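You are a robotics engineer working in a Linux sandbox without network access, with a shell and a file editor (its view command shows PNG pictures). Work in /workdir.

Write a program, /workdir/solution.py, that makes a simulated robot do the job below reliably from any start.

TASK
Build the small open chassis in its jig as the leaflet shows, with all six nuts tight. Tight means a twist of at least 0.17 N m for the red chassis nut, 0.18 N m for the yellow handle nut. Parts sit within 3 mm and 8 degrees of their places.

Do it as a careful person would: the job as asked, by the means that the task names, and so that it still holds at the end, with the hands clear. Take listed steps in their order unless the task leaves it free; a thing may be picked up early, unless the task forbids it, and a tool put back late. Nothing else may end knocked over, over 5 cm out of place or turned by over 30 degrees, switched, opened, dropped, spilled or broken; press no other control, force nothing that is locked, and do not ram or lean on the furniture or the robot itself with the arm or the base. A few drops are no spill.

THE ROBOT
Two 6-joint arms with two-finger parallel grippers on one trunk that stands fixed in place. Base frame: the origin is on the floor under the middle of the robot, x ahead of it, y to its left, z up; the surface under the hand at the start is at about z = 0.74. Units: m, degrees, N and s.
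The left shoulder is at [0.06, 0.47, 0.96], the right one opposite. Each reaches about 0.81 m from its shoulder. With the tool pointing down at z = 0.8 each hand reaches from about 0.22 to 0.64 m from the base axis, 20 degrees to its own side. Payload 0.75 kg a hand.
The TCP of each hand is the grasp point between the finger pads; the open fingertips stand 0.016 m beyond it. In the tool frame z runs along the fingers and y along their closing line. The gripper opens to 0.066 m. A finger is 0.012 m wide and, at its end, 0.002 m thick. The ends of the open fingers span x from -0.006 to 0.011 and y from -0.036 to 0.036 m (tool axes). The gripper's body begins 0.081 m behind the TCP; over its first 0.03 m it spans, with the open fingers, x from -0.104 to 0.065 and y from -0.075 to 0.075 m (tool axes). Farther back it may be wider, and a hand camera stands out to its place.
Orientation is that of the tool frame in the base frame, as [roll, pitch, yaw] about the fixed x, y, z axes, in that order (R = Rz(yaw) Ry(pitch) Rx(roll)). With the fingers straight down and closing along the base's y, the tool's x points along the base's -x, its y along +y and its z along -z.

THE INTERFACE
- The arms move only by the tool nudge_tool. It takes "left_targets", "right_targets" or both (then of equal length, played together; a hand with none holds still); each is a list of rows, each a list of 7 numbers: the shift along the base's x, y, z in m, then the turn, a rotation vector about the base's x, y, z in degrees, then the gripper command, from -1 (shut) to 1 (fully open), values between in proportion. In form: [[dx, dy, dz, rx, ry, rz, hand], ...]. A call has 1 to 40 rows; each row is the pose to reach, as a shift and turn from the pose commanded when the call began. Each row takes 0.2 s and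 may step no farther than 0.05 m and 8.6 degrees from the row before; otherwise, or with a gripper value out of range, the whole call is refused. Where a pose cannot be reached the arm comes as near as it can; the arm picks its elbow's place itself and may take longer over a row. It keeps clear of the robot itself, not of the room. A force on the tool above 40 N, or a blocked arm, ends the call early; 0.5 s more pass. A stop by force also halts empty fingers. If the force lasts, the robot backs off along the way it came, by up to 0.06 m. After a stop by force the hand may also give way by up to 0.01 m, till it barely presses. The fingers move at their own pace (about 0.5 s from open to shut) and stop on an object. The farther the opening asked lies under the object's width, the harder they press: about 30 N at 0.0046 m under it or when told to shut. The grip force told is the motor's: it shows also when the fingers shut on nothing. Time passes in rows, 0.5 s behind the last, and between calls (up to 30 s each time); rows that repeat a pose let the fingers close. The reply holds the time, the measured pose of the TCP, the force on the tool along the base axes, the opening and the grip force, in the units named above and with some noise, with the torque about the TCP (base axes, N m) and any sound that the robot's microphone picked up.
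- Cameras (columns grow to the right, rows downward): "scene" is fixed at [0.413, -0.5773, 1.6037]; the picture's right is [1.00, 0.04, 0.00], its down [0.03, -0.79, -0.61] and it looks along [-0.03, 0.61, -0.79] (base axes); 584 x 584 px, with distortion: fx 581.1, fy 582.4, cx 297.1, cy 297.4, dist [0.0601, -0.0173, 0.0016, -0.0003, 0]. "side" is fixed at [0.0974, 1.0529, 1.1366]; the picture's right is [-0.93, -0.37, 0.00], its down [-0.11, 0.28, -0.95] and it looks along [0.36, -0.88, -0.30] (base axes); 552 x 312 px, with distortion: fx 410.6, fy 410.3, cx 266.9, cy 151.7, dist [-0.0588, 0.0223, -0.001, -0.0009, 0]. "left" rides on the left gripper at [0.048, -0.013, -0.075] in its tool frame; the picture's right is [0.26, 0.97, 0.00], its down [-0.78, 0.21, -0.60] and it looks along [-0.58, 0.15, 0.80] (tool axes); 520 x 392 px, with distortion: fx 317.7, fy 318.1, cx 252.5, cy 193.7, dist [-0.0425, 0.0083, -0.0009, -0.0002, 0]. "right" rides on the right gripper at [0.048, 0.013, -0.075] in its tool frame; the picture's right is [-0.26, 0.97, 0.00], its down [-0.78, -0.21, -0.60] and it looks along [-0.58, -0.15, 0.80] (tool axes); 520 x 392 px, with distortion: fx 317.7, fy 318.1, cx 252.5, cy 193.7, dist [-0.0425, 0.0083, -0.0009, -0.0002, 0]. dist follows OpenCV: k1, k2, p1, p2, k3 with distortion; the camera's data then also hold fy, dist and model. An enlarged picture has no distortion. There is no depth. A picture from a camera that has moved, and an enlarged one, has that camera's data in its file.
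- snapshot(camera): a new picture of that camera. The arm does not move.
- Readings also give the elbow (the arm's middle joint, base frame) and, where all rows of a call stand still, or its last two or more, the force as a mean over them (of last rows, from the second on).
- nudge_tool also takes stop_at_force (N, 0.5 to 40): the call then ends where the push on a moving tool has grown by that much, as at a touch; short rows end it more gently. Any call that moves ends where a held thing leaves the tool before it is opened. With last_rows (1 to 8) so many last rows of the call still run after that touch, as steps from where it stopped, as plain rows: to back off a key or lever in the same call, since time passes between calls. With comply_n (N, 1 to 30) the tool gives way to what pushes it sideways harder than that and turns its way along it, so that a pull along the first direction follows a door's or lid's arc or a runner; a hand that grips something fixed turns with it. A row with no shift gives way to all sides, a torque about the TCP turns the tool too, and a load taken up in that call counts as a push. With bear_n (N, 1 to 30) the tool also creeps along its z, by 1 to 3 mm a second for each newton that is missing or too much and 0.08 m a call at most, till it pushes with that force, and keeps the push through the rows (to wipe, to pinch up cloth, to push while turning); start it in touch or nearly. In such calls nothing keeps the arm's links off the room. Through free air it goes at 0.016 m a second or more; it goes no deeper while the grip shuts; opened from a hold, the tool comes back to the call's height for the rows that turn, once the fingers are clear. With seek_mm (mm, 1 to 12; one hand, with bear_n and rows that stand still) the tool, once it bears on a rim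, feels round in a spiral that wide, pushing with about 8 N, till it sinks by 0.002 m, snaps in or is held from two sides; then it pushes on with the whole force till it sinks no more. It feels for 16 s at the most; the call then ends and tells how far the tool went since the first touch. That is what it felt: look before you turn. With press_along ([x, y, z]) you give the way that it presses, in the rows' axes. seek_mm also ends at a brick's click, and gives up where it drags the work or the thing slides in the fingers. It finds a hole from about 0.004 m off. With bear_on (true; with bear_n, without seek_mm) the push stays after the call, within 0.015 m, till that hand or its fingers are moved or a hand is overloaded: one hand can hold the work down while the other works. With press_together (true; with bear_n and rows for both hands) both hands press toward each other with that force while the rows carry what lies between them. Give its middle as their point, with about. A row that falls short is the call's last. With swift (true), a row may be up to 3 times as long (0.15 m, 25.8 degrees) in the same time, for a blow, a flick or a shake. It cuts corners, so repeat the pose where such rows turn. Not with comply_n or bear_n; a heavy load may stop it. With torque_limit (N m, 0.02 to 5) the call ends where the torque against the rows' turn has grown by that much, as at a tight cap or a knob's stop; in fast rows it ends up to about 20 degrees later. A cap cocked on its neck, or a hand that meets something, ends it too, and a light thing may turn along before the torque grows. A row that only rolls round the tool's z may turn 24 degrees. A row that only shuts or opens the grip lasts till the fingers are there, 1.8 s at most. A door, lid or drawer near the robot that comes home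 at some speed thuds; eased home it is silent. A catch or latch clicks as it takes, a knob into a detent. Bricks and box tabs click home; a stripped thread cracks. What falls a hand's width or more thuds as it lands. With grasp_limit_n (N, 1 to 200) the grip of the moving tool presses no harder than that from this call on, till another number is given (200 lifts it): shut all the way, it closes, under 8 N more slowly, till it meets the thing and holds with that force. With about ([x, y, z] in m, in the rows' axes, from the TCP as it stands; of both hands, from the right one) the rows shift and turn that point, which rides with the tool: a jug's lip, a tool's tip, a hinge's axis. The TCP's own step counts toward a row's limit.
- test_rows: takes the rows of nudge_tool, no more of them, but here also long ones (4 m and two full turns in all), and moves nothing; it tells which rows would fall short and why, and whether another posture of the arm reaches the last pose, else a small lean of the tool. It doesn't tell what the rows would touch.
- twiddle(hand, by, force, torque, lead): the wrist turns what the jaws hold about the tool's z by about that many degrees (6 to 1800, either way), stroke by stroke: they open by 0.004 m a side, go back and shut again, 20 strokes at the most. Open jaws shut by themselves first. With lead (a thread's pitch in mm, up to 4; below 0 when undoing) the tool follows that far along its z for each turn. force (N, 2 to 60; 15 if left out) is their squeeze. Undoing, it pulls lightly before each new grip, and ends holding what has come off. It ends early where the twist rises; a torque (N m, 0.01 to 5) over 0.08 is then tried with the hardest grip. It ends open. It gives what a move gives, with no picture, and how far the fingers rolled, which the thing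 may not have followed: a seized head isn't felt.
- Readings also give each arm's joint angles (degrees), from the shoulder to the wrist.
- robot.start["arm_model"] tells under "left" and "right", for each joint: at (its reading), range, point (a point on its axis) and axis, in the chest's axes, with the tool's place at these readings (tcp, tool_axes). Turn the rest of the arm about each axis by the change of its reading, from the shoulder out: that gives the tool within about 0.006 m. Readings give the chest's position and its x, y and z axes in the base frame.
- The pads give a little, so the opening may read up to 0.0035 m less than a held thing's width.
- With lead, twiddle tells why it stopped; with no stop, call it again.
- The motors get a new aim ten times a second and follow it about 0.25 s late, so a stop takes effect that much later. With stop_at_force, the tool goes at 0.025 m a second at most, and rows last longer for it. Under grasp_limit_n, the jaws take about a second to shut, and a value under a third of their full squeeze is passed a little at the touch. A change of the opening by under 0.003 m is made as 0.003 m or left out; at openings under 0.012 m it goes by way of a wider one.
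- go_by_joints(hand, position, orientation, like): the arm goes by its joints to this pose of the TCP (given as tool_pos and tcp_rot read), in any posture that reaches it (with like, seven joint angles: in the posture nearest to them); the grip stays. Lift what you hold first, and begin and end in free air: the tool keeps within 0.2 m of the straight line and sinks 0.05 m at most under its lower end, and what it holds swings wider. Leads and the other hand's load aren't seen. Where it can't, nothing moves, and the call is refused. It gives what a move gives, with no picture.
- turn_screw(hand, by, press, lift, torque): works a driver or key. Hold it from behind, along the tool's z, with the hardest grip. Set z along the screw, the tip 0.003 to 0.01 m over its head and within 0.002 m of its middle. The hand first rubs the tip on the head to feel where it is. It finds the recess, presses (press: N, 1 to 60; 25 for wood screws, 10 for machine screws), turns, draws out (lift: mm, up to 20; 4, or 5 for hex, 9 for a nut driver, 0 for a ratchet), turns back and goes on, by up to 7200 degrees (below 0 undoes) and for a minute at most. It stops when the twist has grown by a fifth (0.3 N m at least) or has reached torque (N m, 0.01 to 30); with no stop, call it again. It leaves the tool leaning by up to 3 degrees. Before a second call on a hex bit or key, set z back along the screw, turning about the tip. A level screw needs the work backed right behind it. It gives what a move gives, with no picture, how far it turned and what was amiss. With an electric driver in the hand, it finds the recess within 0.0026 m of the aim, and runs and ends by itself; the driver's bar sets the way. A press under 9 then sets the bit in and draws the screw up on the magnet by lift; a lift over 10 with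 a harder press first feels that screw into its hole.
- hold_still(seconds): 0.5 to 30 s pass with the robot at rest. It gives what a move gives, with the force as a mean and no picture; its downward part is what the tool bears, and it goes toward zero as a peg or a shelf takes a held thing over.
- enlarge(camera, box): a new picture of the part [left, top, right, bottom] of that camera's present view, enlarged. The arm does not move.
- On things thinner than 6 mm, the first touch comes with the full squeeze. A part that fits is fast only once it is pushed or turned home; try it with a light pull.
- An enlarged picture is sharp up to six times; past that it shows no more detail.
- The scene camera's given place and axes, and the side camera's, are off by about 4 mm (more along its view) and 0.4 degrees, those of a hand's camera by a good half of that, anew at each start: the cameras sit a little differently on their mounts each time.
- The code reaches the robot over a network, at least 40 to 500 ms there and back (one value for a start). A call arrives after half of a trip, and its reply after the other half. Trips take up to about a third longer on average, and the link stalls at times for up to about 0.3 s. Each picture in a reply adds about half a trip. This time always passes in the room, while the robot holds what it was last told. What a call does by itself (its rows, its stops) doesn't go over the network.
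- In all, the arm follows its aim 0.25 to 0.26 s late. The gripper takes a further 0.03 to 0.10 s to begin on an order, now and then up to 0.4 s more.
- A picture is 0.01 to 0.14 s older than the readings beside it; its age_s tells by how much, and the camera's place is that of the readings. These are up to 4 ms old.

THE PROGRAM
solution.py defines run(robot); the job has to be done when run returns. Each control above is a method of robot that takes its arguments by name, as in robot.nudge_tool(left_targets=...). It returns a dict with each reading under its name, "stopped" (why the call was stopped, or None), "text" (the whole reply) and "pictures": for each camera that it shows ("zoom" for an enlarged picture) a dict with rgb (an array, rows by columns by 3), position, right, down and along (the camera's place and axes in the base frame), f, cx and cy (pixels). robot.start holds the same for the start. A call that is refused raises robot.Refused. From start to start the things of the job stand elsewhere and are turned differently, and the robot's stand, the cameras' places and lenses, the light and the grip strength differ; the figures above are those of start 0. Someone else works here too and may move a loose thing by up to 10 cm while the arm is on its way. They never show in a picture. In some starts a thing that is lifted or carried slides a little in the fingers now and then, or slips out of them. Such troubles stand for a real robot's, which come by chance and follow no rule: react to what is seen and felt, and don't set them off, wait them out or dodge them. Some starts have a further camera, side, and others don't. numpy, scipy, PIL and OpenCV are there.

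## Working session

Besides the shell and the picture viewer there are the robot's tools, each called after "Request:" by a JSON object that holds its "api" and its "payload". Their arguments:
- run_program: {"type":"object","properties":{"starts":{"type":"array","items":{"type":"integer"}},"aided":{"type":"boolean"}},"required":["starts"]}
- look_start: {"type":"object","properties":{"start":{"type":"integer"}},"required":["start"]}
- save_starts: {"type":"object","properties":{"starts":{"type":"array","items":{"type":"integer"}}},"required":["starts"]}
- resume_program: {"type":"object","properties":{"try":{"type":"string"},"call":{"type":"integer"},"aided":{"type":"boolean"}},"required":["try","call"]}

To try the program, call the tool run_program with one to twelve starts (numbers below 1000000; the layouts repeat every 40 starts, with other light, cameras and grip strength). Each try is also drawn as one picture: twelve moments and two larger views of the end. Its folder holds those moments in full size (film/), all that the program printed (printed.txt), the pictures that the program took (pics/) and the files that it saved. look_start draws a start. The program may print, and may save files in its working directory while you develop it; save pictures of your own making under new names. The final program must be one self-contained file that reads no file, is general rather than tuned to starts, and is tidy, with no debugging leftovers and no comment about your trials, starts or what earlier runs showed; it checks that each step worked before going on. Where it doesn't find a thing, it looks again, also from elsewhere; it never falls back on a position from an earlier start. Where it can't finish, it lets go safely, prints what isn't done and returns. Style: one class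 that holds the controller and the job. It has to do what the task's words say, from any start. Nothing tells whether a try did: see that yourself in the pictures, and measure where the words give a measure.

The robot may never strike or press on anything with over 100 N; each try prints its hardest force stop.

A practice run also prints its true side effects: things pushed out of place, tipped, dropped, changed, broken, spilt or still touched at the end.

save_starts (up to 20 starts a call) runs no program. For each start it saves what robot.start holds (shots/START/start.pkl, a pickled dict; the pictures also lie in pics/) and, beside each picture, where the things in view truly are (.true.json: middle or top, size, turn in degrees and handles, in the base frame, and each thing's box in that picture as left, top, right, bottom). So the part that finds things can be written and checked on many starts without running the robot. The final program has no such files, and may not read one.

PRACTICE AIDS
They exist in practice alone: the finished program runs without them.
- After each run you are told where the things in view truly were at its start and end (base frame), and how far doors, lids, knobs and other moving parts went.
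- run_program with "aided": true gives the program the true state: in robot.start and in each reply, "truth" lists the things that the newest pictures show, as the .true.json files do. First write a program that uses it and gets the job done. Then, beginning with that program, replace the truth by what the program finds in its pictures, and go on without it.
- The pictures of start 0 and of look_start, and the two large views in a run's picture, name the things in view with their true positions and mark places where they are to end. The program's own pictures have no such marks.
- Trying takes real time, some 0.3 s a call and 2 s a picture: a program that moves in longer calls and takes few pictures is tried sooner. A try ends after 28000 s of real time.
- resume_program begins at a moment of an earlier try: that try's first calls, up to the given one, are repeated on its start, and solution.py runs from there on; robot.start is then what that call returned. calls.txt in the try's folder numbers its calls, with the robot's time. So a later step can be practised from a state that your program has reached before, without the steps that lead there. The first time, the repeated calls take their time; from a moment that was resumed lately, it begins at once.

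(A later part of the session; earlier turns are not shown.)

```bash
cd /workdir; cat src/a_geom.py src/c_parts.py src/f1_motion.py
```

```text
"""Builds the small open chassis in its jig with two soft arms that are guided by their cameras."""
import contextlib
import functools
import itertools
from types import SimpleNamespace as Record

import cv2
import numpy as np
from scipy.spatial.transform import Rotation

MM = 1e-3
DEG = np.pi / 180
EX, EY, EZ = np.eye(3)
HANDS = ("left", "right")


# ---------------------------------------------------------------- poses

def rot_x(a):
    c, s = np.cos(a), np.sin(a)
    return np.array([[1, 0, 0], [0, c, -s], [0, s, c]])


def rot_y(a):
    c, s = np.cos(a), np.sin(a)
    return np.array([[c, 0, s], [0, 1, 0], [-s, 0, c]])


def rot_z(a):
    c, s = np.cos(a), np.sin(a)
    return np.array([[c, -s, 0], [s, c, 0], [0, 0, 1]])


def pose(position=(0, 0, 0), rotation=None):
    result = np.eye(4)
    result[:3, 3] = position
    if rotation is not None:
        result[:3, :3] = rotation
    return result


def inverse(a):
    return np.linalg.inv(a)


def apply(a, points):
    return np.asarray(points) @ a[:3, :3].T + a[:3, 3]


def difference(a, b):
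    """Shift and rotation vector, in world axes, that lead from pose b to pose a."""
    return np.r_[a[:3, 3] - b[:3, 3], Rotation.from_matrix(a[:3, :3] @ b[:3, :3].T).as_rotvec()]


def moved(a, step):
    """Pose a after a shift and a turn about its own origin, both in world axes."""
    return pose(a[:3, 3] + step[:3], cv2.Rodrigues(np.asarray(step[3:], float))[0] @ a[:3, :3])


def raised(a, height):
    return pose(a[:3, 3] + EZ * height, a[:3, :3])


def between(a, b, share):
    return moved(a, difference(b, a) * share)


def yaw_of(a):
    return np.arctan2(a[1, 0], a[0, 0])


def tilt_of(a):
    return np.arccos(np.clip(a[2, 2], -1, 1))


def wrap(angle, period=2 * np.pi):
    return (angle + period / 2) % period - period / 2


def unit(v):
    return v / np.maximum(np.linalg.norm(v, axis=-1, keepdims=True), 1e-12)


def norm(v):
    return np.linalg.norm(v, axis=-1)


# ---------------------------------------------------------------- the kit (mm; a part's origin is under its middle)

JIG_TOP, FOOT_TOP, STUD_TOP, RAIL, PEG_TOP, POST_TOP, UPRIGHT, COLLAR = 7.4, 14.3, 67.0, 20.0, 29.7, 102.8, 60.0, 4.0


def draw_jig():
    shape = new_shape()
    add_rounded_block(shape, 90, 125, 0, JIG_TOP, 8, 1, WOOD)
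    for x, y in itertools.product((-60, 60), (-90, 90)):
        add_prism(shape, rectangle(x - 16.4, x + 16.4, y - 16.4, y + 16.4), JIG_TOP, JIG_TOP + 5, solid=False,
                  rim=(0.5, 0.7), uprights=0.5)
        add_solid(shape, rectangle(x - 16.4, x + 16.4, y - 16.4, y + 16.4), 0, JIG_TOP + 4.4)
    for y in (-114, 114):
        add_mark(shape, ring(0, y, 4.5, 24), JIG_TOP + 0.5, paint=ANY)
    return finish(shape)


def draw_foot():
    shape = new_shape()
    add_rounded_block(shape, 12, 12, 2.8, FOOT_TOP, 2, 1.3, ANY, foot=1.0)
    add_rounded_block(shape, 12, 12, 0, 2.8, 2, 0.01, BLACK)
    add_stud(shape, 0, 2.97, FOOT_TOP, STUD_TOP, 0.9)
    return finish(shape)


def draw_rail(half):
    shape = new_shape()
    add_prism(shape, rectangle(20 - half, half - 20, -10, 10), 0, RAIL, BLACK, skip=(1, 3), rim=(0.3, 0.7))
    for k in (-1, 1):
        add_prism(shape, rectangle(*sorted((k * (half - 20), k * half)), -10, 10), 0, RAIL, rim=(0.5, 1))
        add_hole(shape, k * (half - 10), 3.3, 0, RAIL)
    return shape


def draw_long_rail():
    shape = draw_rail(100)
    for x in (-35, 35):
        add_stud(shape, x, 2.35, RAIL, PEG_TOP, 0.8)
    return finish(shape)


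def draw_cross_rail():
    shape = draw_rail(70)
    add_stud(shape, 0, 2.4, RAIL, POST_TOP, 0.8)
    for k in (-1, 1):
        add_prism(shape, rectangle(*sorted((k * 10.3, k * 13)), -9.4, 9.4), RAIL, 26.5, rim=(0.3, 0.3), uprights=0.3)
    return finish(shape)


def draw_upright():
    shape = new_shape()
    turns = [rot_z(k * 90 * DEG) for k in range(4)]
    quarter = np.array([[10, -9], [10, -3.5], [2.8, -1], [2.8, 1], [10, 3.5], [10, 9]])
    add_prism(shape, np.vstack([quarter @ turn[:2, :2].T for turn in turns]), 0, UPRIGHT, solid=False, rim=(0.3, 1.5),
              uprights=0.3)
    for turn in turns:
        add_solid(shape, [[1, 2.8], [2.8, 1], [10, 3.5], [10, 9], [9, 10], [3.5, 10]], 0, UPRIGHT, pose(rotation=turn))
    add_solid(shape, rectangle(-4, 4, -4, 4), 0, UPRIGHT)
    bore = np.array([[2.87, -1.43], [2.87, 1.43]])
    add_mark(shape, np.vstack([bore @ turn[:2, :2].T for turn in turns]), UPRIGHT, weight=1.5)
    return finish(shape)


def draw_carrier():
    shape = new_shape()
    add_prism(shape, rectangle(-70, 70, -9, 9), 0, 9, BLUE, rim=(0.7, 1))
    for k in (-1, 1):
        add_hole(shape, k * 60, 3.1, 0, 9)
        add_prism(shape, ring(k * 38, 0, 3.5, 6), 9, 16, rim=(0.5, 0.5), uprights=0.5)
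    return finish(shape)


def draw_handle():
    shape = new_shape()
    for k in (-1, 1):
        add_prism(shape, rectangle(*sorted((k * 79, k * 101)), -10, 10), 0, 10, ORANGE, skip=(2 + k,), rim=(0.7, 1))
        add_hole(shape, k * 90, 3.45, 0, 10)
        add_prism(shape, rectangle(*sorted((k * 64, k * 79)), -8, 8), 0, 10, ORANGE, skip=(1, 3), rim=(0.7, 0.7))
        slope = pose([k * 48.3, 0, 17.6], rot_y(k * np.arctan2(25.2, 31.9)))
        add_prism(shape, rectangle(-20.3, 20.3, -8, 8), -5, 5, ORANGE, slope, skip=(1, 3), rim=(0.1, 0.1))
    add_prism(shape, rectangle(-32.4, 32.4, -8, 8), 25.2, 35.2, ORANGE, skip=(1, 3), rim=(0.3, 0.3))
    return finish(shape)


def draw_nut(radius, height, paint):
    shape = new_shape()
    add_prism(shape, ring(0, 0, radius, 48), COLLAR, height, paint, solid=False, rim=(0.7, 1), uprights=0)
    add_flanks(shape, 0, radius + 0.3, COLLAR, height, paint, 0.5)
    add_flanks(shape, 0, 5, 0, COLLAR, paint, 0.3)
    add_mark(shape, ring(0, 0, 5, 24), 0, -1, 0.7, ANY)
    add_hole(shape, 0, 3.3, 0, height)
    return finish(shape)


def draw_leaflet():
    shape = new_shape()
    add_prism(shape, rectangle(0, 302, -212, 212), -3, 0, frame=pose(rotation=rot_y(-60 * DEG)), rim=(0, 1), uprights=0)
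    add_solid(shape, [[2, 0], [190, 0], [153, 260]], -212, 212, pose(rotation=rot_x(90 * DEG)))
    return finish(shape, 8 * MM)


def draw_bench():
    """The table and the wall behind it, round the jig that is screwed to it."""
    shape = new_shape()
    add_solid(shape, rectangle(-232, 312, -1200, 1200), -100, 0)
    add_solid(shape, rectangle(305, 500, -1200, 1200), -100, 1000)
    return finish(shape, 1.0)


def draw_stand():
    """The plate that carries the arms, in the base frame."""
    shape = new_shape()
    add_solid(shape, rectangle(-200, 172, -620, 620), 600, 842)
    return finish(shape, 1.0)


SHAPES = dict(leaflet=draw_leaflet(), bench=draw_bench(), stand=draw_stand(),
              jig=draw_jig(), foot=draw_foot(), long=draw_long_rail(), cross=draw_cross_rail(), upright=draw_upright(),
              carrier=draw_carrier(), handle=draw_handle(), red=draw_nut(11.6, 15, RED), yellow=draw_nut(14.5, 15.8, YELLOW))


def new_body(kind, where):
    return Record(kind=kind, shape=SHAPES[kind], pose=where, place=None, tight=False, tries=[])


def new_hold(width, tip, spots=(0,), yaws=(0,), cost=0.0, roll=0, level=0):
    """A way to hold a part: over a width, at one of the spots along it, with the fingertips at the height tip.
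    For a part that has rolled about its length, this height counts from the given level in the part."""
    return Record(width=width * MM, tip=tip * MM, spots=np.array(spots) * MM, cost=cost, toppled=roll > 0,
                  yaws=np.add.outer((0, 180) if roll else 0, yaws).ravel() * DEG, frame=pose(EZ * level * MM, rot_x(-roll * DEG)))


def new_kind(name, title, paint, core, turns, holes, pegs, seat, meet, places, yaw, rolls, holds):
    """core: the height of a point amid its paint. turns: in how many ways it looks the same. Its holes meet what
    they go over at the height meet and end at seat; its pegs take later parts; its places are in the jig's frame.
    Its rests are the ways it can lie, upright first and then rolled about its length."""
    rests = []
    for roll in (0, *rolls):
        turned = pose(rotation=rot_x(roll * DEG))
        turned[:3, 3] = -apply(turned, EZ * core * MM) * [1, 1, 0] - EZ * apply(turned, SHAPES[name].cloud)[:, 2].min()
        rests.append(Record(pose=turned, turns=1 if roll % 180 else turns))
    return Record(title=title, paint=paint, core=EZ * core * MM, turns=turns, holds=holds, rests=rests, nut=turns > 4,
                  lever=max(holes[-1], 15 * (turns == 4)) * MM,
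                  holes=np.outer(holes, EX) * MM, pegs=np.outer(pegs, EX) * MM, depth=(meet - seat) * MM,
                  places=[pose(np.array([x, y, seat]) * MM, rot_z(yaw * DEG)) for x, y in places])


CORNERS = [(60, 90), (60, -90), (-60, 90), (-60, -90)]
FLANKS, ENDS, BAYS = [(60, 0), (-60, 0)], [(0, 90), (0, -90)], [(0, 35), (0, -35)]
ROUND = range(0, 180, 15)
FOOT_SEAT = 8.25
LONG_SEAT = FOOT_SEAT + FOOT_TOP
CROSS_SEAT = LONG_SEAT + RAIL
STUD_TIP, PEG_TIP, POST_TIP = FOOT_SEAT + STUD_TOP, LONG_SEAT + PEG_TOP, CROSS_SEAT + POST_TOP
FRAME_TOP = CROSS_SEAT + RAIL
HANDLE_SEAT = FRAME_TOP + UPRIGHT
SHELVES = [("foot", LONG_SEAT), ("long", CROSS_SEAT), ("cross", FRAME_TOP), ("carrier", CROSS_SEAT + 9), ("red", FRAME_TOP + 15)]
KINDS = dict(
    foot=new_kind("foot", "foot", ANY, 7, 4, [0], [0], FOOT_SEAT, JIG_TOP + 4, CORNERS, 0, (90, 100), [
        new_hold(24, 7.5), new_hold(6, 25, yaws=range(0, 90, 15), cost=1), new_hold(24, -5, yaws=[90], roll=90, level=7)]),
    long=new_kind("long", "long rail", BLACK, 10, 2, [-90, 90], [-35, 35], LONG_SEAT, STUD_TIP, FLANKS, 90, (90, 45), [
        new_hold(20, 6, range(-90, 91, 15)), new_hold(5, 21, (-35, 35), ROUND, 9),
        *(new_hold(width, -4, (-80, -60, 0, 60, 80), roll=roll, level=10) for width, roll in ((28, 45), (20, 90)))]),
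    cross=new_kind("cross", "cross rail", BLACK, 10, 2, [-60, 60], [0], CROSS_SEAT, STUD_TIP, ENDS, 0, (92, 70, 40), [
        new_hold(20, 6, range(-60, 61, 10)), new_hold(5, 40, [0], ROUND, 5),
        *(new_hold(width, -4, (-55, -35, 35, 55), roll=roll, level=10) for width, roll in ((28, 45), (20, 90)))]),
    red=new_kind("red", "red nut", RED, 9, 24, [0], [], FRAME_TOP, STUD_TIP, CORNERS, 0, (90, 30, 180), [
        new_hold(24, 6), new_hold(24, -6, yaws=[90], roll=90, level=9), new_hold(24, -1, roll=180, level=9)]),
    carrier=new_kind("carrier", "board carrier", BLUE, 4.5, 2, [-60, 60], [], CROSS_SEAT, PEG_TIP, BAYS, 0, (90, 45, 130, 180), [
        new_hold(18, 2.5, range(-60, 61, 10)), new_hold(6.5, 9.5, (-38, 38), ROUND, 4),
        *(new_hold(9 if roll == 90 else 18, -5, (-55, -20, 0, 20, 55), roll=roll, level=4.5) for roll in (45, 90, 130, 180))]),
    upright=new_kind("upright", "upright", ANY, 30, 4, [0], [], FRAME_TOP, POST_TIP, ENDS, 0, (90,), [
        new_hold(20, 44), *(new_hold(20, -6, yaws=[90], cost=level / 20, roll=90, level=level) for level in (15, 30, 45))]),
    handle=new_kind("handle", "handle", ORANGE, 30, 2, [-90, 90], [], HANDLE_SEAT, POST_TIP, [(0, 0)], 90, (92, 60, 30, 180), [
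        new_hold(16, 24, range(-24, 25, 8)), new_hold(10, -4, (-90, -72, 72, 90), roll=90, level=5),
        *(new_hold(width, tip, (-20, 20), roll=roll, level=30) for width, tip, roll in ((18, -7, 45), (10, -4, 90), (16, -2, 180)))]),
    yellow=new_kind("yellow", "yellow nut", YELLOW, 9, 24, [0], [], HANDLE_SEAT + 10, POST_TIP, ENDS, 0, (90, 23, 180), [
        new_hold(30, 6), new_hold(30, -7, yaws=[90], roll=90, level=10), new_hold(30, -1, roll=180, level=10)]))


def like_turns(name):
    """The turns about its upright axis that leave a part looking the same."""
    return np.array([pose(rotation=rot_z(2 * np.pi * k / KINDS[name].turns)) for k in range(KINDS[name].turns)])


def is_toppled(part):
    return bool(tilt_of(part.pose) > (45 if KINDS[part.kind].turns > 2 else 25) * DEG)


def core_of(part):
    return apply(part.pose, KINDS[part.kind].core)


# ---------------------------------------------------------------- the job

TABLE, CRUISE, STAND_OFF = 0.74, 0.125, pose(-EZ * 0.06)
OPEN_PLAY, RELEASE_PLAY, LEAST_ROOM, RELAY_COST = 6 * MM, 3 * MM, 1.5 * MM, 3.0
FOUND, MATCHED, ENTERED, SEATED = 0.55, 0.42, 1.6 * MM, 2.3 * MM
PROBES = [np.zeros(3)] * 2 + [rot_z(angle * DEG) @ EX * MM for angle in (270, 150, 30, 210, 330, 90)]
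NUT_GRIP, NUT_RUN, PITCH, FLAT = 10.5 * MM, 8 * MM, 1 * MM, 45 * DEG
RUNNING_GRIP, BEARING, FELT_TWIST, AMPLE_TWIST = 12, np.eye(6)[1] * 0.55 * DEG, 0.12, 0.28
ERROR_SIZES = np.r_[[0.05] * 6, [8 * MM] * 3, [0.4 * DEG] * 3, [0.5 * DEG] * 3, [3 * DEG] * 3]


class ChassisBuilder:
    """Holds what is known of arms, cameras and parts, and does the leaflet's steps with it.
    A step that does not work out raises RuntimeError; the builder then takes stock and goes on."""

    def __init__(self, robot):
        self.robot = robot
        self.lenses = {name: Record(f=picture["f"], centre=np.array([picture["cx"], picture["cy"]]), rgb=picture["rgb"])
                       for name, picture in robot.start["pictures"].items()}
        self.eyes = {name: Record(pose=camera_pose(picture), doubt=in_space(5 * MM, 0.45 * DEG))
                     for name, picture in robot.start["pictures"].items() if name not in HANDS}
        self.arms = {hand: self.new_arm(hand, robot.start) for hand in HANDS}
        self.jig, self.leaflet, self.parts, self.grasp_costs = None, None, [], {}
        self.prepared, self.upset, self.focus, self.inspected = False, False, None, set()
        self.read(robot.start)

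    @staticmethod
    def new_arm(hand, start):
        model = start["arm_model"][hand]
        chest = pose(start["chest position"], np.array(start["chest axes"]).T)
        tool = chest @ pose(model["tcp"], Rotation.from_matrix(np.array(model["tool_axes"]).T).as_matrix())
        shoulder = pose(apply(chest, model["point"][1]))
        signs = np.array([-1, 1, 1, -1, 1, -1]) if model["axis"][0][2] < 0 else np.ones(6)
        mount = inverse(tool) @ camera_pose(start["pictures"][hand])
        return Record(hand=hand, shoulder=shoulder, base=shoulder, signs=signs, given_mount=mount, mount=mount,
                      errors=np.zeros(len(ERROR_SIZES)), sightings=[], aim=None, commanded=None, sure=False,
                      way=np.ones(6), extra=np.zeros((6, 2)), grip=1.0, held=None, grasp=None, carry=None, parking=None)

    # ------------------------------------------------------------ readings and where the tools truly are

    def call(self, name, **arguments):
        reply = getattr(self.robot, name)(**arguments)
        self.read(reply)
        if reply["stopped"]:
            for arm in self.arms.values():
                arm.sure = False
            raise RuntimeError(reply["stopped"])
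        for arm in self.arms.values():
            if arm.held and not self.holds(arm):
                raise RuntimeError(f"the {KINDS[arm.held.kind].title} has left the {arm.hand} hand")
        return reply

    @staticmethod
    def holds(arm):
        return arm.gap > 0.5 * arm.carry.width - 1.5 * MM

    def read(self, reply):
        for hand, arm in self.arms.items():
            turn = Rotation.from_euler("xyz", reply[hand + "_tcp_rot"], degrees=True).as_matrix()
            told = inverse(arm.shoulder) @ pose(reply[hand + "_tool_pos"], turn)
            q = np.delete(reply[hand + "_joint angles"], 2) * DEG * arm.signs
            weights = np.r_[[DEG / MM] * 3, [1] * 3]
            arm.q = q + np.linalg.lstsq(np.vstack([jacobian(q) * weights[:, None], np.eye(6)]),
                                        np.r_[difference(told, forward(q)) * weights, np.zeros(6)], rcond=None)[0]
            arm.gap, arm.squeeze = reply[hand + "_finger_gap"], reply[hand + "_finger_force"]
            arm.force, arm.torque = np.array(reply[hand + "_force"]), np.array(reply[hand + "_wrist_torque"])
            self.update_tool(arm)

    def update_tool(self, arm):
        arm.tool = self.tool_at(arm, arm.q)
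        if arm.held:
            arm.held.pose = arm.tool @ arm.grasp

    @staticmethod
    def bent(errors, q):
        """The true joint angles behind their readings: each is set off, and gives under the arm's weight."""
        return q + errors[:6] + errors[12:] * loads(q)

    def tool_at(self, arm, q):
        return arm.base @ forward(self.bent(arm.errors, q))

    def joints_to(self, arm, tool):
        """The joint readings at which the tool truly has this pose."""
        true = joints_for(inverse(arm.base) @ tool)
        q = true - arm.errors[:6]
        return q - arm.errors[12:] * loads(q)

    def learn_sighting(self, arm, eye):
        """Refits the arm's errors with one more measured pose of its camera."""
        arm.sightings.append((eye.q, eye.pose, np.linalg.inv(eye.covariance + in_space(0.6 * MM, 0.1 * DEG))))
        for _ in range(3):
            matrix, vector = np.diag(ERROR_SIZES ** -2.0), -arm.errors * ERROR_SIZES ** -2.0
            for q, seen, weight in arm.sightings:
                points, axes, tool = joint_axes(self.bent(arm.errors, q))
                camera = arm.base @ tool @ arm.mount
                points, axes = apply(arm.base, points), axes @ arm.base[:3, :3].T
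                turns = np.hstack([np.cross(axes, camera[:3, 3] - points), axes]).T
                tips = np.hstack([np.cross(np.eye(3), camera[:3, 3] - points[0]), np.eye(3)]).T
                slopes = np.hstack([turns, np.eye(6)[:, :3], tips, turns * loads(q)])
                miss = difference(seen, camera)
                trust = 1 / (1 + miss @ weight @ miss / 30) if len(arm.sightings) > 3 else 1.0
                matrix += trust * slopes.T @ weight @ slopes
                vector += trust * slopes.T @ weight @ miss
            arm.errors = arm.errors + np.linalg.solve(matrix, vector)
            arm.base = moved(arm.shoulder, arm.errors[6:12])
        self.update_tool(arm)

    # ------------------------------------------------------------ moving

    @staticmethod
    def resting_aim(arm):
        return arm.q - trailing(arm.q, 0) - arm.extra.mean(1)

    def take_aim(self, arm):
        """Rows count from the commanded pose, which a move by joints to where the arm stands makes known."""
        aim = self.resting_aim(arm)
        tool = arm.shoulder @ forward(aim)
        self.call("go_by_joints", hand=arm.hand, position=tool[:3, 3].tolist(),
                  orientation=Rotation.from_matrix(tool[:3, :3]).as_euler("xyz", degrees=True).tolist(),
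                  like=np.insert(aim * arm.signs / DEG, 2, 0).tolist())
        arm.aim, arm.commanded, arm.sure = aim, forward(aim), True

    def aims_for(self, arm, path, still):
        """Motor aims that drag the joints along a path in spite of their sag and friction, and rest the still ones."""
        aims, aim, reached, way = [], arm.aim, arm.q, arm.way
        for q in path:
            moving = (np.abs(q - reached) > np.where((q - reached) * way > 0, 0.005, 0.02) * DEG) & ~still
            way = np.where(moving, np.sign(q - reached), way)
            reached = np.where(moving, q, reached)
            dragged = q - trailing(q, way) - arm.extra[np.arange(6), (way > 0) * 1]
            aim = np.where(still, self.resting_aim(arm), np.where(moving, dragged, aim))
            aims.append(aim)
        arm.way = way
        return aims

    def play(self, arm, aims, **options):
        """Gives the motors these aims, a row each. Rows count to 0.1 mm only, which must not add up from call to call."""
        for first in range(0, len(aims), 40):
            shifts = [difference(forward(aim), arm.commanded) for aim in aims[first:first + 40]]
            rows = np.array([np.r_[shift[:3].round(4), (shift[3:] / DEG).round(2), arm.grip] for shift in shifts])
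            arm.aim, arm.sure = aims[first + len(rows) - 1], False
            arm.commanded = moved(arm.commanded, np.r_[rows[-1, :3], rows[-1, 3:6] * DEG])
            reply = self.call("nudge_tool", **{arm.hand + "_targets": rows.tolist()}, **options)
            arm.sure = "out of reach" not in reply["text"]

    def follow(self, arm, path, slack=1.0, learn=0.0, swift=False):
        """Plays a path of joint readings, a row each.
        A joint whose way is within the slack stays at rest, which is more exact than moving it."""
        if not arm.sure:
            self.take_aim(arm)
        still = np.abs(np.array(path) - arm.q).max(0) <= slack * SLACK
        aims, before = [], arm.aim
        for aim in self.aims_for(arm, path, still):
            size = difference(forward(aim), forward(before))
            rows = max(norm(size[:3]) / 0.044, norm(size[3:]) / (7.8 * DEG), leg_lengths([before, aim])[0] / 0.08)
            count = int(rows / (3 if swift else 1)) + 1
            aims += [before + (aim - before) * k / count for k in range(1, count + 1)]
            before = aim
        self.play(arm, aims, swift=swift)
        arm.extra[np.arange(6), (arm.way > 0) * 1] += learn * np.clip(arm.q - path[-1], -DEG, DEG) * ~still
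        arm.extra = np.clip(arm.extra, -0.5 * DEG, 0.5 * DEG)

    def line(self, arm, tools, step, start=None):
        """Joint readings along straight legs through tool poses, in steps that ease off at the end."""
        tools = [arm.tool if start is None else start, *tools]
        lengths = [max(norm(d[:3]), 0.3 * norm(d[3:]), 1e-6) for d in map(difference, tools[1:], tools)]
        ends, path = np.r_[0, np.cumsum(lengths)], []
        for distance in paced(ends[-1], step):
            leg = min(np.searchsorted(ends, distance), len(lengths)) - 1
            path.append(self.joints_to(arm, between(tools[leg], tools[leg + 1], (distance - ends[leg]) / lengths[leg])))
        return path

    def move(self, arm, *tools, step=0.02):
        self.follow(arm, self.line(arm, tools, step))

    def close_in(self, arm, tool, tolerance):
        """Moves to a tool pose nearby, and again while it misses."""
        for _ in range(4):
            if norm((arm.tool - tool)[:3, 3]) > tolerance:
                self.move(arm, tool, step=8 * MM)
        self.expect(arm, tool, tolerance + 3 * MM)

    def slopes(self, arm, point):
        """How each joint shifts and turns a point that rides with the tool."""
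        points, axes, _ = joint_axes(self.bent(arm.errors, arm.q))
        points, axes = apply(arm.base, points), axes @ arm.base[:3, :3].T
        return np.hstack([np.cross(axes, point - points), axes]).T

    def settle(self, arm, frame, goal, lever, tolerance, hover=5 * MM):
        """Steers as few joints as it can till a dip of the shoulder alone would bring a frame of the tool to its goal.
        Every move misses by about half a millimetre, so it tries till one is good, and keeps the elbow from straightening."""
        weights = np.array([1, 1, 1, 0.012 + 0.15 * lever, 0.012 + 0.15 * lever, 0.01 + lever, 0.003])
        elbow = max(self.joints_to(arm, goal @ inverse(frame))[2], 36 * DEG)
        for count in range(24):
            self.expect(arm, raised(goal, hover) @ inverse(frame), 0.03)
            now, worth = arm.tool @ frame, tolerance * (1 + max(count - 10, 0) / 8)
            slopes = np.vstack([self.slopes(arm, now[:3, 3]), np.eye(6)[2]]) * weights[:, None]
            miss, options = np.r_[difference(goal, now), elbow - arm.q[2]] * weights, []
            for chosen in itertools.product((0, 1), repeat=5):
                change = np.linalg.lstsq(slopes * np.insert(chosen, 1, 1), miss, rcond=None)[0] * np.insert(chosen, 1, 1)
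                options.append((norm(slopes @ change - miss) ** 2 + np.dot(chosen, [1, 2, 1, 1, 1]) * worth ** 2, change))
            change = min(options, key=lambda option: option[0])[1]
            change[1] += hover / slopes[2, 1]
            change[1] *= abs(change[1] * slopes[2, 1]) > 0.35 * hover
            if not change.any():
                return
            self.follow(arm, [arm.q + change * min(1, 4 * DEG / np.abs(change).max())] * 2, slack=0, learn=0.1)

    def dip(self, arm, frame, height):
        """Lowers a frame of the tool to a height with the shoulder alone."""
        now = (arm.tool @ frame)[:3, 3]
        change = np.eye(6)[1] * (height - now[2]) / self.slopes(arm, now)[2, 1]
        self.follow(arm, [arm.q + change * share for share in (0.25, 0.5, 0.7, 0.85, 1, 1)])

    def wriggle(self, arm, frame, goal, lever, size):
        """Presses a frame of the tool toward a goal that lies under it, shifting and turning it by a size each way."""
        corners = size * np.array([[1, 1, 1], [-1, 1, -1], [-1, -1, 1], [1, -1, -1], [0, 0, 0]])
        self.move(arm, *(goal @ pose([x, y, 0], rot_z(turn / (lever + 0.03))) @ inverse(frame) for x, y, turn in corners), step=4 * MM)

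    def set_gap(self, arm, gap, rows=2, **options):
        """Moves only the fingers."""
        arm.grip = grip_for(gap)
        self.call("nudge_tool", **{arm.hand + "_targets": [[0, 0, 0, 0, 0, 0, arm.grip]] * rows}, **options)

    def rise(self, arm, height):
        self.follow(arm, sweep(hoist(arm.q, height), 0.015))

    def withdraw(self, arm):
        """Takes the open fingers off what they held."""
        tool = backed(arm.tool, 0.045)
        if leeway(self.joints_to(arm, tool)) > 2 * DEG:
            self.move(arm, tool, step=0.015)
        else:
            self.rise(arm, 0.04)

    @staticmethod
    def expect(arm, tool, tolerance):
        if norm((arm.tool - tool)[:3, 3]) > tolerance:
            raise RuntimeError(f"the {arm.hand} hand is held up on its way")
```

```bash
cd /workdir; cat src/f2_seeing.py src/f2b_survey.py src/f3_planning.py
```

```text
    # ------------------------------------------------------------ seeing

    def other(self, arm):
        return self.arms[HANDS[arm.hand == "left"]]

    def arm_bodies(self, arm, q=None, gap=None):
        """The gripper, its camera, the upper arm and the forearm."""
        upper, fore, tool = (arm.base @ frame for frame in links(self.bent(arm.errors, arm.q if q is None else q)))
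        shapes = draw_gripper(round((arm.gap if gap is None else gap) / MM)), CAMERA_SHAPES[arm.hand], *LINK_SHAPES
        return [Record(shape=shape, pose=frame, blur=2 * MM) for shape, frame in zip(shapes, (tool, tool, upper, fore))]

    def screens(self):
        """The robot, as far as it can hide things."""
        return [body for arm in self.arms.values() for body in self.arm_bodies(arm)]

    def eye_of(self, camera):
        if camera in self.eyes:
            return self.eyes[camera]
        arm = self.arms[camera]
        return Record(pose=arm.tool @ arm.mount, q=arm.q, doubt=in_space(1.5 * MM, 0.25 * DEG))

    def window(self, camera, eye, points, margin):
        """The box of a camera's picture that holds the points with a margin round them, or None."""
        lens = self.lenses[camera]
        size = np.array(lens.rgb.shape[1::-1])
        pixels, depth = project(Record(eye=eye, f=lens.f, centre=lens.centre), points)
        room = (margin * lens.f / depth)[:, None]
        low, high = np.maximum((pixels - room).min(0), 0), np.minimum((pixels + room).max(0), size)
        if (high - low).min() < 8:
            return None
        span = np.ceil(size * np.clip(((high - low) / size).max(), 1 / 6, 1))
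        corner = np.clip((low + high - span) / 2, 0, size - span).round()
        return [int(v) for v in (*corner, *(corner + span))]

    def look(self, camera, points=None, margin=0.01, eye=None):
        """A new view from a camera, enlarged to the points if there are any."""
        eye = eye or self.eye_of(camera)
        whole = [0, 0, *self.lenses[camera].rgb.shape[1::-1]]
        box = whole if points is None else self.window(camera, eye, np.reshape(points, (-1, 3)), margin) or whole
        picture = next(iter(self.robot.enlarge(camera=camera, box=box)["pictures"].values()))
        if camera in self.arms:
            arm = self.arms[camera]
            tool = inverse(arm.shoulder) @ camera_pose(picture) @ inverse(arm.given_mount)
            arm.q = arm.q + np.linalg.lstsq(np.vstack([jacobian(arm.q), 0.02 * np.eye(6)]),
                                            np.r_[difference(tool, forward(arm.q)), np.zeros(6)], rcond=None)[0]
            self.update_tool(arm)
            eye.pose, eye.q = arm.tool @ arm.mount, arm.q
        return make_view(picture, eye, self.screens())

    def find_jig(self, camera):
        """Looks for the wooden plate; its pose then is the frame that all else is measured in."""
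        xs, ys = np.arange(0.2, 0.8, 0.004), np.arange(-0.45, 0.55, 0.004)
        image, valid = plan_view(self.look(camera), TABLE + JIG_TOP * MM, xs, ys)
        wood = (paint_match(WOOD, image) * valid).astype(np.float32)
        score = cv2.boxFilter(wood, -1, (61, 43)) * 2.4 - cv2.boxFilter(wood, -1, (73, 55)) * 1.6
        i, j = np.unravel_index(score.argmax(), score.shape)
        guess = pose([xs[i], ys[j], TABLE])
        view = self.look(camera, box_corners(new_body("jig", guess)), 0.03)
        tries = [new_body("jig", guess @ pose(shift, rot_z(yaw * DEG)))
                 for yaw in (0, -8, 8) for shift in level_grid((-0.02, 0, 0.02), (-0.02, 0, 0.02))]
        for jig in tries:
            fit_edges([view], [jig], [(jig, jig.pose, on_table(0.02, 0.2))], start=8 * MM)
        return max(tries, key=lambda jig: jig.match)

    def find_leaflet(self):
        """Fits the leaflet, which leans behind the jig and must not be touched."""
        views = [self.look(camera) for camera in self.eyes]
        tries = [new_body("leaflet", self.jig.pose @ pose(shift)) for shift in level_grid((0.11, 0.13), np.linspace(-0.08, 0.08, 11))]
        for leaflet in tries:
            fit_edges(views, [leaflet], [(leaflet, leaflet.pose, on_table(0.015, 1 * DEG))], start=8 * MM)
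        self.leaflet = max(tries, key=lambda leaflet: leaflet.match)

    def calibrate_mount(self, arm):
        """Finds how the hand's camera truly sits, from the fingers' edges."""
        eye = Record(pose=arm.mount)
        view = self.look(arm.hand)
        view.eye, view.screens = eye, []
        fingers = Record(shape=draw_gripper(round(arm.gap / MM, 1)), pose=np.eye(4))
        fit_edges([view], [fingers], [(eye, arm.given_mount, in_space(1.7 * MM, 0.15 * DEG))], start=4 * MM)
        if fingers.match > 0.3:
            arm.mount = eye.pose

    def viewing_tool(self, arm, spot, distance, yaw, lean):
        """The tool pose whose camera sees a spot from a distance, a little above the middle of its picture."""
        turn = tool_turn(yaw, lean)
        return pose(spot - turn @ apply(arm.mount, unit(np.array([0, -0.2, 1])) * distance), turn)

    def sight_jig(self, arm, doubt):
        """Measures the hand's camera against the jig and learns the arm's errors from it."""
        view = self.look(arm.hand, box_corners(self.jig), doubt + 0.01)
        eye, expected = view.eye, view.eye.pose
        if doubt > 0.01:
            aim_roughly(view, self.jig, doubt)
        fit_edges([view], [self.jig], [(eye, expected, in_space(0.02, 0.1))], start=6 * MM)
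        if eye.match > MATCHED:
            self.learn_sighting(arm, eye)

    def viewpoints(self, arm, spot, distances):
        """Postures, high and clear of the furniture, from which the hand's camera sees a spot; steep views first."""
        heading, scene, postures = np.arctan2(*(spot - arm.base[:3, 3])[1::-1]), obstacles(self.furniture()), []
        for lean, yaw, distance in itertools.product(range(-20, 46, 10), (0, -20, 20, -40, 40, -60, 60), distances):
            q = self.joints_to(arm, self.viewing_tool(arm, spot, distance, heading + yaw * DEG, lean * DEG))
            if leeway(q) > 8 * DEG and self.lowest(arm, q) > 0.15 and clearance(self.moving_bodies(arm, q), scene, 0.06) > 0.05:
                postures.append(q)
        return np.array(postures)

    def calibrate_arm(self, arm):
        """Sights the jig from five postures that are as unlike as can be."""
        postures = self.viewpoints(arm, self.jig.pose[:3, 3], (0.25, 0.3, 0.36))
        apart = -norm(postures - postures.mean(0))
        for count in range(9):
            q = postures[apart.argmax()]
            apart = np.minimum(apart, norm(postures - q)) if count else norm(postures - q)
            if self.route(arm, q):
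                self.travel(arm, q)
                self.sight_jig(arm, 0.04 if len(arm.sightings) < 2 else 8 * MM)
            if len(arm.sightings) >= 5:
                return
        raise RuntimeError(f"the {arm.hand} hand's camera does not find the jig")

    def calibrate_eyes(self):
        """Measures the fixed cameras against the jig."""
        for camera, eye in self.eyes.items():
            view = self.look(camera, box_corners(self.jig), 0.03)
            if camera != "scene":
                aim_roughly(view, self.jig, 0.02)
            self.fit([view], [], 4 * MM)
            eye.doubt = eye.covariance + in_space(0.3 * MM, 0.02 * DEG)

    # ------------------------------------------------------------ finding the parts

    def missing(self, name):
        return len(KINDS[name].places) - sum(part.kind == name for part in self.parts)

    def placed(self, name=None):
        return [part for part in self.standing() if part.place is not None and name in (None, part.kind)]

    def loose(self, name=None):
        return [part for part in self.standing() if part.place is None and name in (None, part.kind)]

    def open_places(self, name):
        return [place for place in KINDS[name].places if not any(part.place is place for part in self.placed(name))]

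    def forget(self, part):
        self.parts = [other for other in self.parts if other is not part]

    def over_jig(self, points):
        return (np.abs(apply(inverse(self.jig.pose), points)[..., :2]) < [0.09, 0.125]).all(-1)

    def table_spots(self, step):
        return apply(self.jig.pose, level_grid(np.arange(-0.225, 0.305, step), np.arange(-0.53, 0.53, step)))

    def masks(self, *left_out):
        """The known things, a little larger than they are, so that they hide their own edges from a search."""
        return [self.leaflet] + [Record(shape=part.shape, pose=part.pose, blur=1.5 * MM) for part in self.standing(*left_out)]

    def candidates(self, view, spots, toppled):
        """Where the view suggests that missing parts are; toppled ones may lie any way up, and on what is built."""
        spots = spots[in_picture(view, project(view, spots)[0], -60)]
        if not len(spots):
            return []
        maps, over = search_maps(view, view.f / np.median(project(view, spots)[1])), self.over_jig(spots)
        tops = [JIG_TOP] + [top for name, top in SHELVES if self.placed(name)]
        levels = [spots[~over]] + [spots[over] + EZ * top * MM for top in tops if toppled]
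        solids = world_solids([self.leaflet, *view.screens, *self.standing()])
        found = [part for name, kind in KINDS.items() if self.missing(name) for rest in kind.rests[:None if toppled else 1]
                 for level in levels for part in search(view, maps, name, rest, level, solids, self.missing(name) + 2)]
        for part in found:
            fit_edges([view], [part], [(part, part.pose, on_table(3 * MM, 4 * DEG))], [self.leaflet], 1.2 * MM)
        return [part for part in found if part.match > 0.4]

    def place_of(self, part):
        """The open place that a part sits in, or None; a nut may still have to be run down."""
        kind = KINDS[part.kind]
        for place in self.open_places(part.kind):
            off = inverse(self.jig.pose @ place) @ part.pose
            if (norm(off[:2, 3]) < 4.5 * MM and -SEATED < off[2, 3] < (NUT_RUN + MM if kind.nut else SEATED)
                    and tilt_of(off) < 6 * DEG and abs(wrap(yaw_of(off), 2 * np.pi / kind.turns)) < 7.6 * DEG):
                return place
        return None

    def adopt(self, candidates, views, least=FOUND):
        """Takes the candidates that the views agree on for parts, the surest first; they then explain their edges.
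        In doubt, a part stands upright."""
        distinct = []
        for part in sorted(candidates, key=lambda part: -part.match * part.seen / (part.seen + 20)):
            if all(other.kind != part.kind or norm(core_of(other) - core_of(part)) > 8 * MM
                   or norm(other.pose[:3, 2] - part.pose[:3, 2]) > 0.1 for other in distinct):
                part.worth, part.judged = np.inf, None
                distinct.append(part)
        while distinct:
            part = distinct.pop(int(np.argmax([part.worth for part in distinct])))
            if (not self.missing(part.kind) or overlaps(part, [self.leaflet] + self.loose())
                    or self.place_of(part) is None and overlaps(part, self.placed(), pegged=True)):
                continue
            if part.judged == len(self.parts):
                part.place = self.place_of(part)
                self.parts.append(part)
                continue
            match = agreement(views, part, self.masks())
            part.worth, part.judged = match - 0.04 * (tilt_of(part.pose) > DEG) - 0.04 * is_toppled(part), len(self.parts)
            if match > least:
                distinct.append(part)

    def covered(self, part):
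        """Whether a later part is built on over this one, which then cannot have left its place."""
        def spots(body):
            return apply(body.pose, np.vstack([KINDS[body.kind].holes, KINDS[body.kind].pegs]))[:, :2]
        return part.place is not None and any(norm(spots(part)[:, None] - spots(other)).min() < 5 * MM
                                              for other in self.placed() if other.place[2, 3] > part.place[2, 3])

    def doubt_parts(self, parts, views):
        """Forgets those of the parts that the views should show plainly but do not."""
        for part in parts:
            others, matches = [self.leaflet] + self.standing(part), []
            for view in views:
                shown = len(visible_samples(view, part, world_solids([part, *others, *view.screens])).pick)
                if (view.f * MM / norm(view.eye.pose[:3, 3] - part.pose[:3, 3]) > 0.7
                        and shown > max(20, 0.6 * len(visible_samples(boundless(view), part, world_solids([part])).pick))):
                    matches.append(agreement([view], part, others, 4 * MM))
            if max(matches, default=1) < (MATCHED if part.place is None else 0.3):
                self.forget(part)

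    def in_sight(self, view, spots):
        solids = world_solids([self.leaflet, *view.screens])
        return np.all([in_picture(view, project(view, points)[0], 10) & ~hidden(points, view.eye.pose[:3, 3], solids)
                       for points in (spots, spots + EZ * 0.05)], axis=0)

    def look_round(self, camera, spot, span=0.16):
        return self.look(camera, spot + span * level_grid((-1, 1), (-1, 1)) + EZ * 0.03, 0.02)

    def overlook(self, spot, spots, wanted):
        """Takes a hand's camera to where it sees most of the wanted spots, and returns its view."""
        arm = min(self.arms.values(), key=lambda arm: (arm.held is not None, norm(arm.base[:3, 3] - spot)))
        self.park(self.other(arm))

        def worth(q):
            lens, eye = self.lenses[arm.hand], Record(pose=self.tool_at(arm, q) @ arm.mount)
            view = Record(eye=eye, f=lens.f, centre=lens.centre, rgb=lens.rgb, screens=self.arm_bodies(arm, q, FULL_GAP))
            return (wanted * np.minimum(0.4 / norm(spots - eye.pose[:3, 3]), 1) ** 4) @ self.in_sight(view, spots)
        postures = sorted(self.viewpoints(arm, spot, (0.3, 0.38)), key=worth, reverse=True)
        q = next((q for q in postures[:8] if self.route(arm, q)), None)
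        if q is not None:
            self.travel(arm, q, FULL_GAP)
        return self.look_round(arm.hand, spot)

    def survey(self, focus=None):
        """Looks from ever new places till every part is found. A focus is where something went wrong."""
        spots, fine = self.table_spots(0.02), self.table_spots(2.5 * MM)
        if focus is None:
            wanted = 1.0 - self.over_jig(spots)
            tiles = [apply(self.jig.pose, [x, side * y, 0]) for side in (-1, 1) for x, y in ((-0.07, 0.14), (-0.09, 0.4), (0.16, 0.38))]
            fresh = [self.look_round("scene", tile) for tile in tiles]
        else:
            focus = np.r_[focus[:2], TABLE]
            wanted = 0.02 + np.exp(-(norm(spots - focus) / 0.12) ** 2)
            fresh = [self.overlook(focus, spots, wanted)] + [self.look_round(camera, focus) for camera in self.eyes]
        wanted[hidden(spots - EZ * MM, self.leaflet.pose[:3, 3] + EZ * 10, world_solids([self.leaflet]))] = 0
        views, found = [], []
        for count in range(12):
            views += fresh
            self.doubt_parts([part for part in self.standing() if not self.covered(part)], fresh)
            toppled = focus is not None or count > 5
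            for view in fresh:
                wanted[self.in_sight(view, spots)] *= 0.2
                found += self.candidates(view, fine, toppled)
            self.adopt(found + (self.askew(found, views) if toppled else []), views, FOUND - 0.01 * count)
            if not any(self.missing(name) for name in KINDS):
                return
            spot = spots[(np.exp(-(norm(spots[:, None] - spots) / 0.08) ** 2) @ wanted).argmax()]
            fresh = [self.overlook(spot, spots, wanted), self.look_round("scene", spot)]
            wanted *= 1 - 0.5 * np.exp(-(norm(spots - spot) / 0.1) ** 2)

    def askew(self, found, views):
        """Further candidates: those found and those at the next open places, set free to shift and tilt."""
        guesses = [part for part in found if self.missing(part.kind)]
        guesses += [new_body(name, raised(self.jig.pose @ place, height)) for name in KINDS if self.missing(name)
                    for place in self.open_places(name) for height in np.arange(0, KINDS[name].depth + 5 * MM, 6 * MM)]
        parts = [new_body(guess.kind, guess.pose) for guess in guesses]
        for part in parts:
            fit_edges(views, [part], [(part, part.pose, in_space(5 * MM, 8 * DEG))], self.masks(), 5 * MM)
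        return [part for part in parts if part.match > 0.4]

    # ------------------------------------------------------------ planning

    def furniture(self):
        return [new_body("stand", np.eye(4)), new_body("bench", self.jig.pose), self.jig, self.leaflet]

    def standing(self, *left_out):
        """The parts that stand on the table or in the jig."""
        left_out = [*left_out, *(arm.held for arm in self.arms.values())]
        return [part for part in self.parts if not any(part is other for other in left_out)]

    def scene(self, *left_out):
        return obstacles(self.furniture() + self.standing(*left_out))

    def hand_bodies(self, arm, tool, gap):
        return [Record(shape=shape, pose=tool, blur=0) for shape in (draw_gripper(round(gap / MM)), CAMERA_SHAPES[arm.hand])]

    def moving_bodies(self, arm, q):
        """The arm with what it holds."""
        bodies = self.arm_bodies(arm, q)
        return bodies + ([new_body(arm.held.kind, bodies[0].pose @ arm.grasp)] if arm.held else [])

    def rough_joints(self, arm, tools):
        return joints_for(inverse(arm.base) @ tools) - arm.errors[:6]

    def reach_costs(self, arm, tools, rise):
        """The strain of reaching tool poses from above; fingers that do not close along the level add to it."""
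        above = tools.copy()
        above[..., 2, 3] += rise
        q, q_above = self.rough_joints(arm, tools), self.rough_joints(arm, above)
        costs = np.maximum(strain(q), strain(q_above)) + 100 * rise * tools[..., 2, 1] ** 2
        return np.where(np.abs(q - q_above).max(-1) < 60 * DEG, costs, np.inf)

    def new_stop(self, grasps, where, rise, play, scene, cost=0.0, place=None, part=None):
        """A spot where a part is taken or left, with the open fingers' play on each side.
        It knows the tool's pose for each grasp and each like way of turning the part there."""
        tools = where @ like_turns(grasps.name) @ grasps.poses[:, None]
        return Record(grasps=grasps, where=where, play=play, scene=scene, cost=cost, place=place, part=part, known={},
                      tools=tools, reach={hand: self.reach_costs(arm, tools, rise) for hand, arm in self.arms.items()})

    def source_stop(self, part, play):
        return self.new_stop(grasps_for(part.kind, is_toppled(part)), part.pose, 0.1, play, self.scene(part), part=part)

    def best_turn(self, stop, hand, grasp):
        """The cost and the tool pose of the best way to use a grasp at a stop, crowding counted in."""
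        if (hand, grasp) not in stop.known:
            best, costs = (np.inf, None), stop.reach[hand][grasp]
            for turn in np.argsort(costs):
                if costs[turn] >= best[0]:
                    break
                tool, gap = stop.tools[grasp, turn], stop.grasps.widths[grasp] + 2 * stop.play
                room = clearance(self.hand_bodies(self.arms[hand], tool, gap), stop.scene, 8 * MM)
                cost = costs[turn] + 0.4 * (8 * MM / room - 1) ** 1.5 if room > LEAST_ROOM else np.inf
                best = min(best, (cost, tool), key=lambda option: option[0])
            stop.known[hand, grasp] = best
        return stop.known[hand, grasp]

    def grasp_cost(self, grasps, hand, grasp, extra=0):
        """How awkward a grasp is, with an extra that stays on it; infinite if the part itself is in the gripper's way."""
        key = grasps.name, grasps.toppled, hand, grasp
        if key not in self.grasp_costs:
            hands = self.hand_bodies(self.arms[hand], grasps.poses[grasp], grasps.widths[grasp] + 8 * MM)
            room = clearance(hands, obstacles([new_body(grasps.name, np.eye(4))]))
            self.grasp_costs[key] = grasps.costs[grasp] + (0 if room > 3.5 * MM else 3 if room > 0.3 * MM else np.inf)
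        self.grasp_costs[key] += extra
        return self.grasp_costs[key]

    def shun(self, carry, extra):
        """Makes a grasp and those like it dearer, as they stay unless it works out."""
        for grasp, tool in enumerate(carry.source.grasps.poses):
            if norm(difference(tool, carry.grasp) * [1, 1, 1, 0.1, 0.1, 0.1]) < 0.022:
                self.grasp_cost(carry.source.grasps, carry.arm.hand, grasp, extra)

    def best_carry(self, sources, targets, bound=np.inf):
        """The cheapest way for one hand to take a part from a source to a target, or None."""
        options, best = [], None
        for source, target, hand in itertools.product(sources, targets, HANDS):
            least = source.grasps.costs + source.reach[hand].min(1) + target.reach[hand].min(1) + source.cost + target.cost
            options += [(least[grasp], source, target, hand, grasp) for grasp in np.nonzero(least < bound)[0]]
        for least, source, target, hand, grasp in sorted(options, key=lambda option: option[0]):
            if least >= bound:
                break
            cost = self.grasp_cost(source.grasps, hand, grasp) + source.cost + target.cost
            for stop in (source, target):
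                cost += self.best_turn(stop, hand, grasp)[0] if cost < bound else 0
            if cost < bound:
                bound = cost
                best = Record(cost=cost, arm=self.arms[hand], source=source, target=target, grasp=source.grasps.poses[grasp],
                              width=source.grasps.widths[grasp], take=source.known[hand, grasp][1], tries=0)
        return best

    def place_stop(self, grasps, place, scene):
        return self.new_stop(grasps, self.jig.pose @ place, KINDS[grasps.name].depth + 0.03, RELEASE_PLAY, scene, place=place)

    def free_stops(self, part, grasps, rest=None):
        """Stops on the table, clear of everything, where a part can be put down, upright or in another resting pose.
        Half of them lie where both hands reach best, the others are spread out."""
        rest = rest or KINDS[part.kind].rests[0]
        around, scene = obstacles([self.jig, self.leaflet] + self.standing(part)), self.scene(part)
        yaws, options = np.arange(0, 360 / rest.turns, 22.5) * DEG, []
        for spot, yaw in itertools.product(level_grid(np.arange(-0.19, 0.1, 0.02), np.arange(-0.42, 0.43, 0.02)), yaws):
            body = new_body(part.kind, self.jig.pose @ pose(spot, rot_z(yaw)) @ rest.pose)
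            corners = apply(inverse(self.jig.pose), box_corners(body))
            if corners[:, 0].min() > -0.215 and np.abs(corners[:, 1]).max() < 0.51:
                options.append(body)
        central = sorted(options, key=lambda body: body.pose[0, 3] + 1.5 * abs(body.pose[1, 3]))
        spread = [options[k] for k in np.argsort(np.arange(len(options)) * 0.618034 % 1)]
        stops = []
        for bodies in (central, spread):
            rooms = ((body, clearance([body], around, 25 * MM)) for body in bodies)
            for body, room in itertools.islice((pair for pair in rooms if pair[1] > 10 * MM), 40):
                stops.append(self.new_stop(grasps, body.pose, 0.1, OPEN_PLAY, scene, 0.5 * (25 * MM / room - 1)))
        return stops

    def best_chain(self, sources, target):
        """The first carry of the cheapest way from a source to a target: direct, or by way of a rest on the table."""
        best = self.best_carry(sources, [target])
        bound = best.cost if best else np.inf
        for source in sources if bound > RELAY_COST else []:
            for stop in self.free_stops(source.part, source.grasps):
                second = self.best_carry([stop], [target], bound - RELAY_COST)
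                first = second and self.best_carry([source], [stop], bound - RELAY_COST - second.cost)
                if first:
                    best, bound = first, first.cost + second.cost + RELAY_COST
        return best

    def carries(self, name):
        """Next carries for a kind of part, or None where one cannot be done: toward its places, else lifting a toppled one
        to set it up again, else to a free spot, else taking a neighbour out of the way.
        What lies on the jig goes first, and so do the places farthest off."""
        on_jig = [part for part in self.loose(name) if self.over_jig(core_of(part))]
        parts = on_jig or self.loose(name)
        for play in (OPEN_PLAY, RELEASE_PLAY):
            sources = [self.source_stop(part, play) for part in parts if not is_toppled(part)]
            for place in sorted(self.open_places(name), key=self.remoteness, reverse=True):
                yield self.best_chain(sources, self.place_stop(grasps_for(name), place, self.scene(*on_jig)))
            for source in (self.source_stop(part, play) for part in parts if is_toppled(part)):
                yield self.best_carry([source], [source])
            for source in sources:
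                yield self.best_carry([source], self.free_stops(source.part, source.grasps))
        for spot in (core_of(parts[0]), self.jig.pose[:3, 3]):
            for other in sorted(self.loose(), key=lambda other: norm(core_of(other) - spot))[:4]:
                source = self.source_stop(other, OPEN_PLAY)
                stops = [stop for stop in self.free_stops(other, source.grasps) if norm(stop.where[:3, 3] - spot) > 0.2]
                yield self.best_carry([source], [source] if is_toppled(other) else stops)

    def plan(self, name):
        carry = next(filter(None, self.carries(name)), None)
        if carry is None:
            raise RuntimeError(f"no hand can get at a {KINDS[name].title}")
        return carry

    def remoteness(self, place):
        return min(norm(arm.base[:2, 3] - (self.jig.pose @ place)[:2, 3]) for arm in self.arms.values())

    def landing(self, arm, rests):
        """The place for the held part and its pose there: as planned if the grasp as it now is allows, else in one of the
        rests on the table, else None. The fingers are judged a little drawn back, since their tips may be flush with the
        part's underside."""
        part, carry = arm.held, arm.carry
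        grasp = pose(EZ * 3.5 * MM) @ arm.grasp
        grasps = Record(name=part.kind, poses=inverse(grasp)[None], widths=[carry.width])

        def options():
            if carry.target.place is not None and carry.tries < 3:
                yield [self.place_stop(grasps, carry.target.place, self.scene())]
            if carry.target.place is None and carry.target is not carry.source:
                yield [self.new_stop(grasps, carry.target.where, 0.1, RELEASE_PLAY, self.scene())]
            for rest in rests:
                yield self.free_stops(part, grasps, rest)
        for stops in options():
            stop = min(stops, key=lambda stop: stop.cost + self.best_turn(stop, arm.hand, 0)[0], default=None)
            if stop and stop.known[arm.hand, 0][1] is not None:
                return Record(place=stop.place, goal=stop.known[arm.hand, 0][1] @ grasp)
        return None

    def meeting(self, giver):
        """The other hand's way to take a held part from its top, high between the shoulders, or None.
        It comes with the posture in which the part is offered."""
        part, taker, best = giver.held, self.other(giver), None
        heading, scene = -np.sign(giver.base[1, 3]) * 90, self.scene()
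        for height, yaw, lean, roll in itertools.product((0.26, 0.38), (-30, 0, 30), (30, 45, 60, 75, 90), (-90, 0, 90, 180)):
            turn = tool_turn((heading + yaw) * DEG, lean * DEG) @ rot_z(roll * DEG)
            tool = pose([self.jig.pose[0, 3] - 0.13, 0, TABLE + height], turn)
            q = self.joints_to(giver, tool)
            cost = strain(q) + strain(self.joints_to(giver, tool @ STAND_OFF)) + height
            if cost < 3 and clearance(self.moving_bodies(giver, q), scene, 0.04) > 0.03:
                stop = self.new_stop(grasps_for(part.kind), tool @ giver.grasp, 0, OPEN_PLAY,
                                     obstacles(self.furniture() + self.arm_bodies(giver, q)), cost / 2, part=part)
                stop.reach[giver.hand] += np.inf
                stop.reach[taker.hand] += self.reach_costs(taker, stop.tools @ STAND_OFF, 0)
                stop.posture = q
                carry = self.best_carry([stop], [stop], best.cost if best else np.inf)
                if carry and clearance(self.arm_bodies(taker, self.joints_to(taker, carry.take))[2:], stop.scene, 0.04) > 0.03:
                    best = carry
        return best
```

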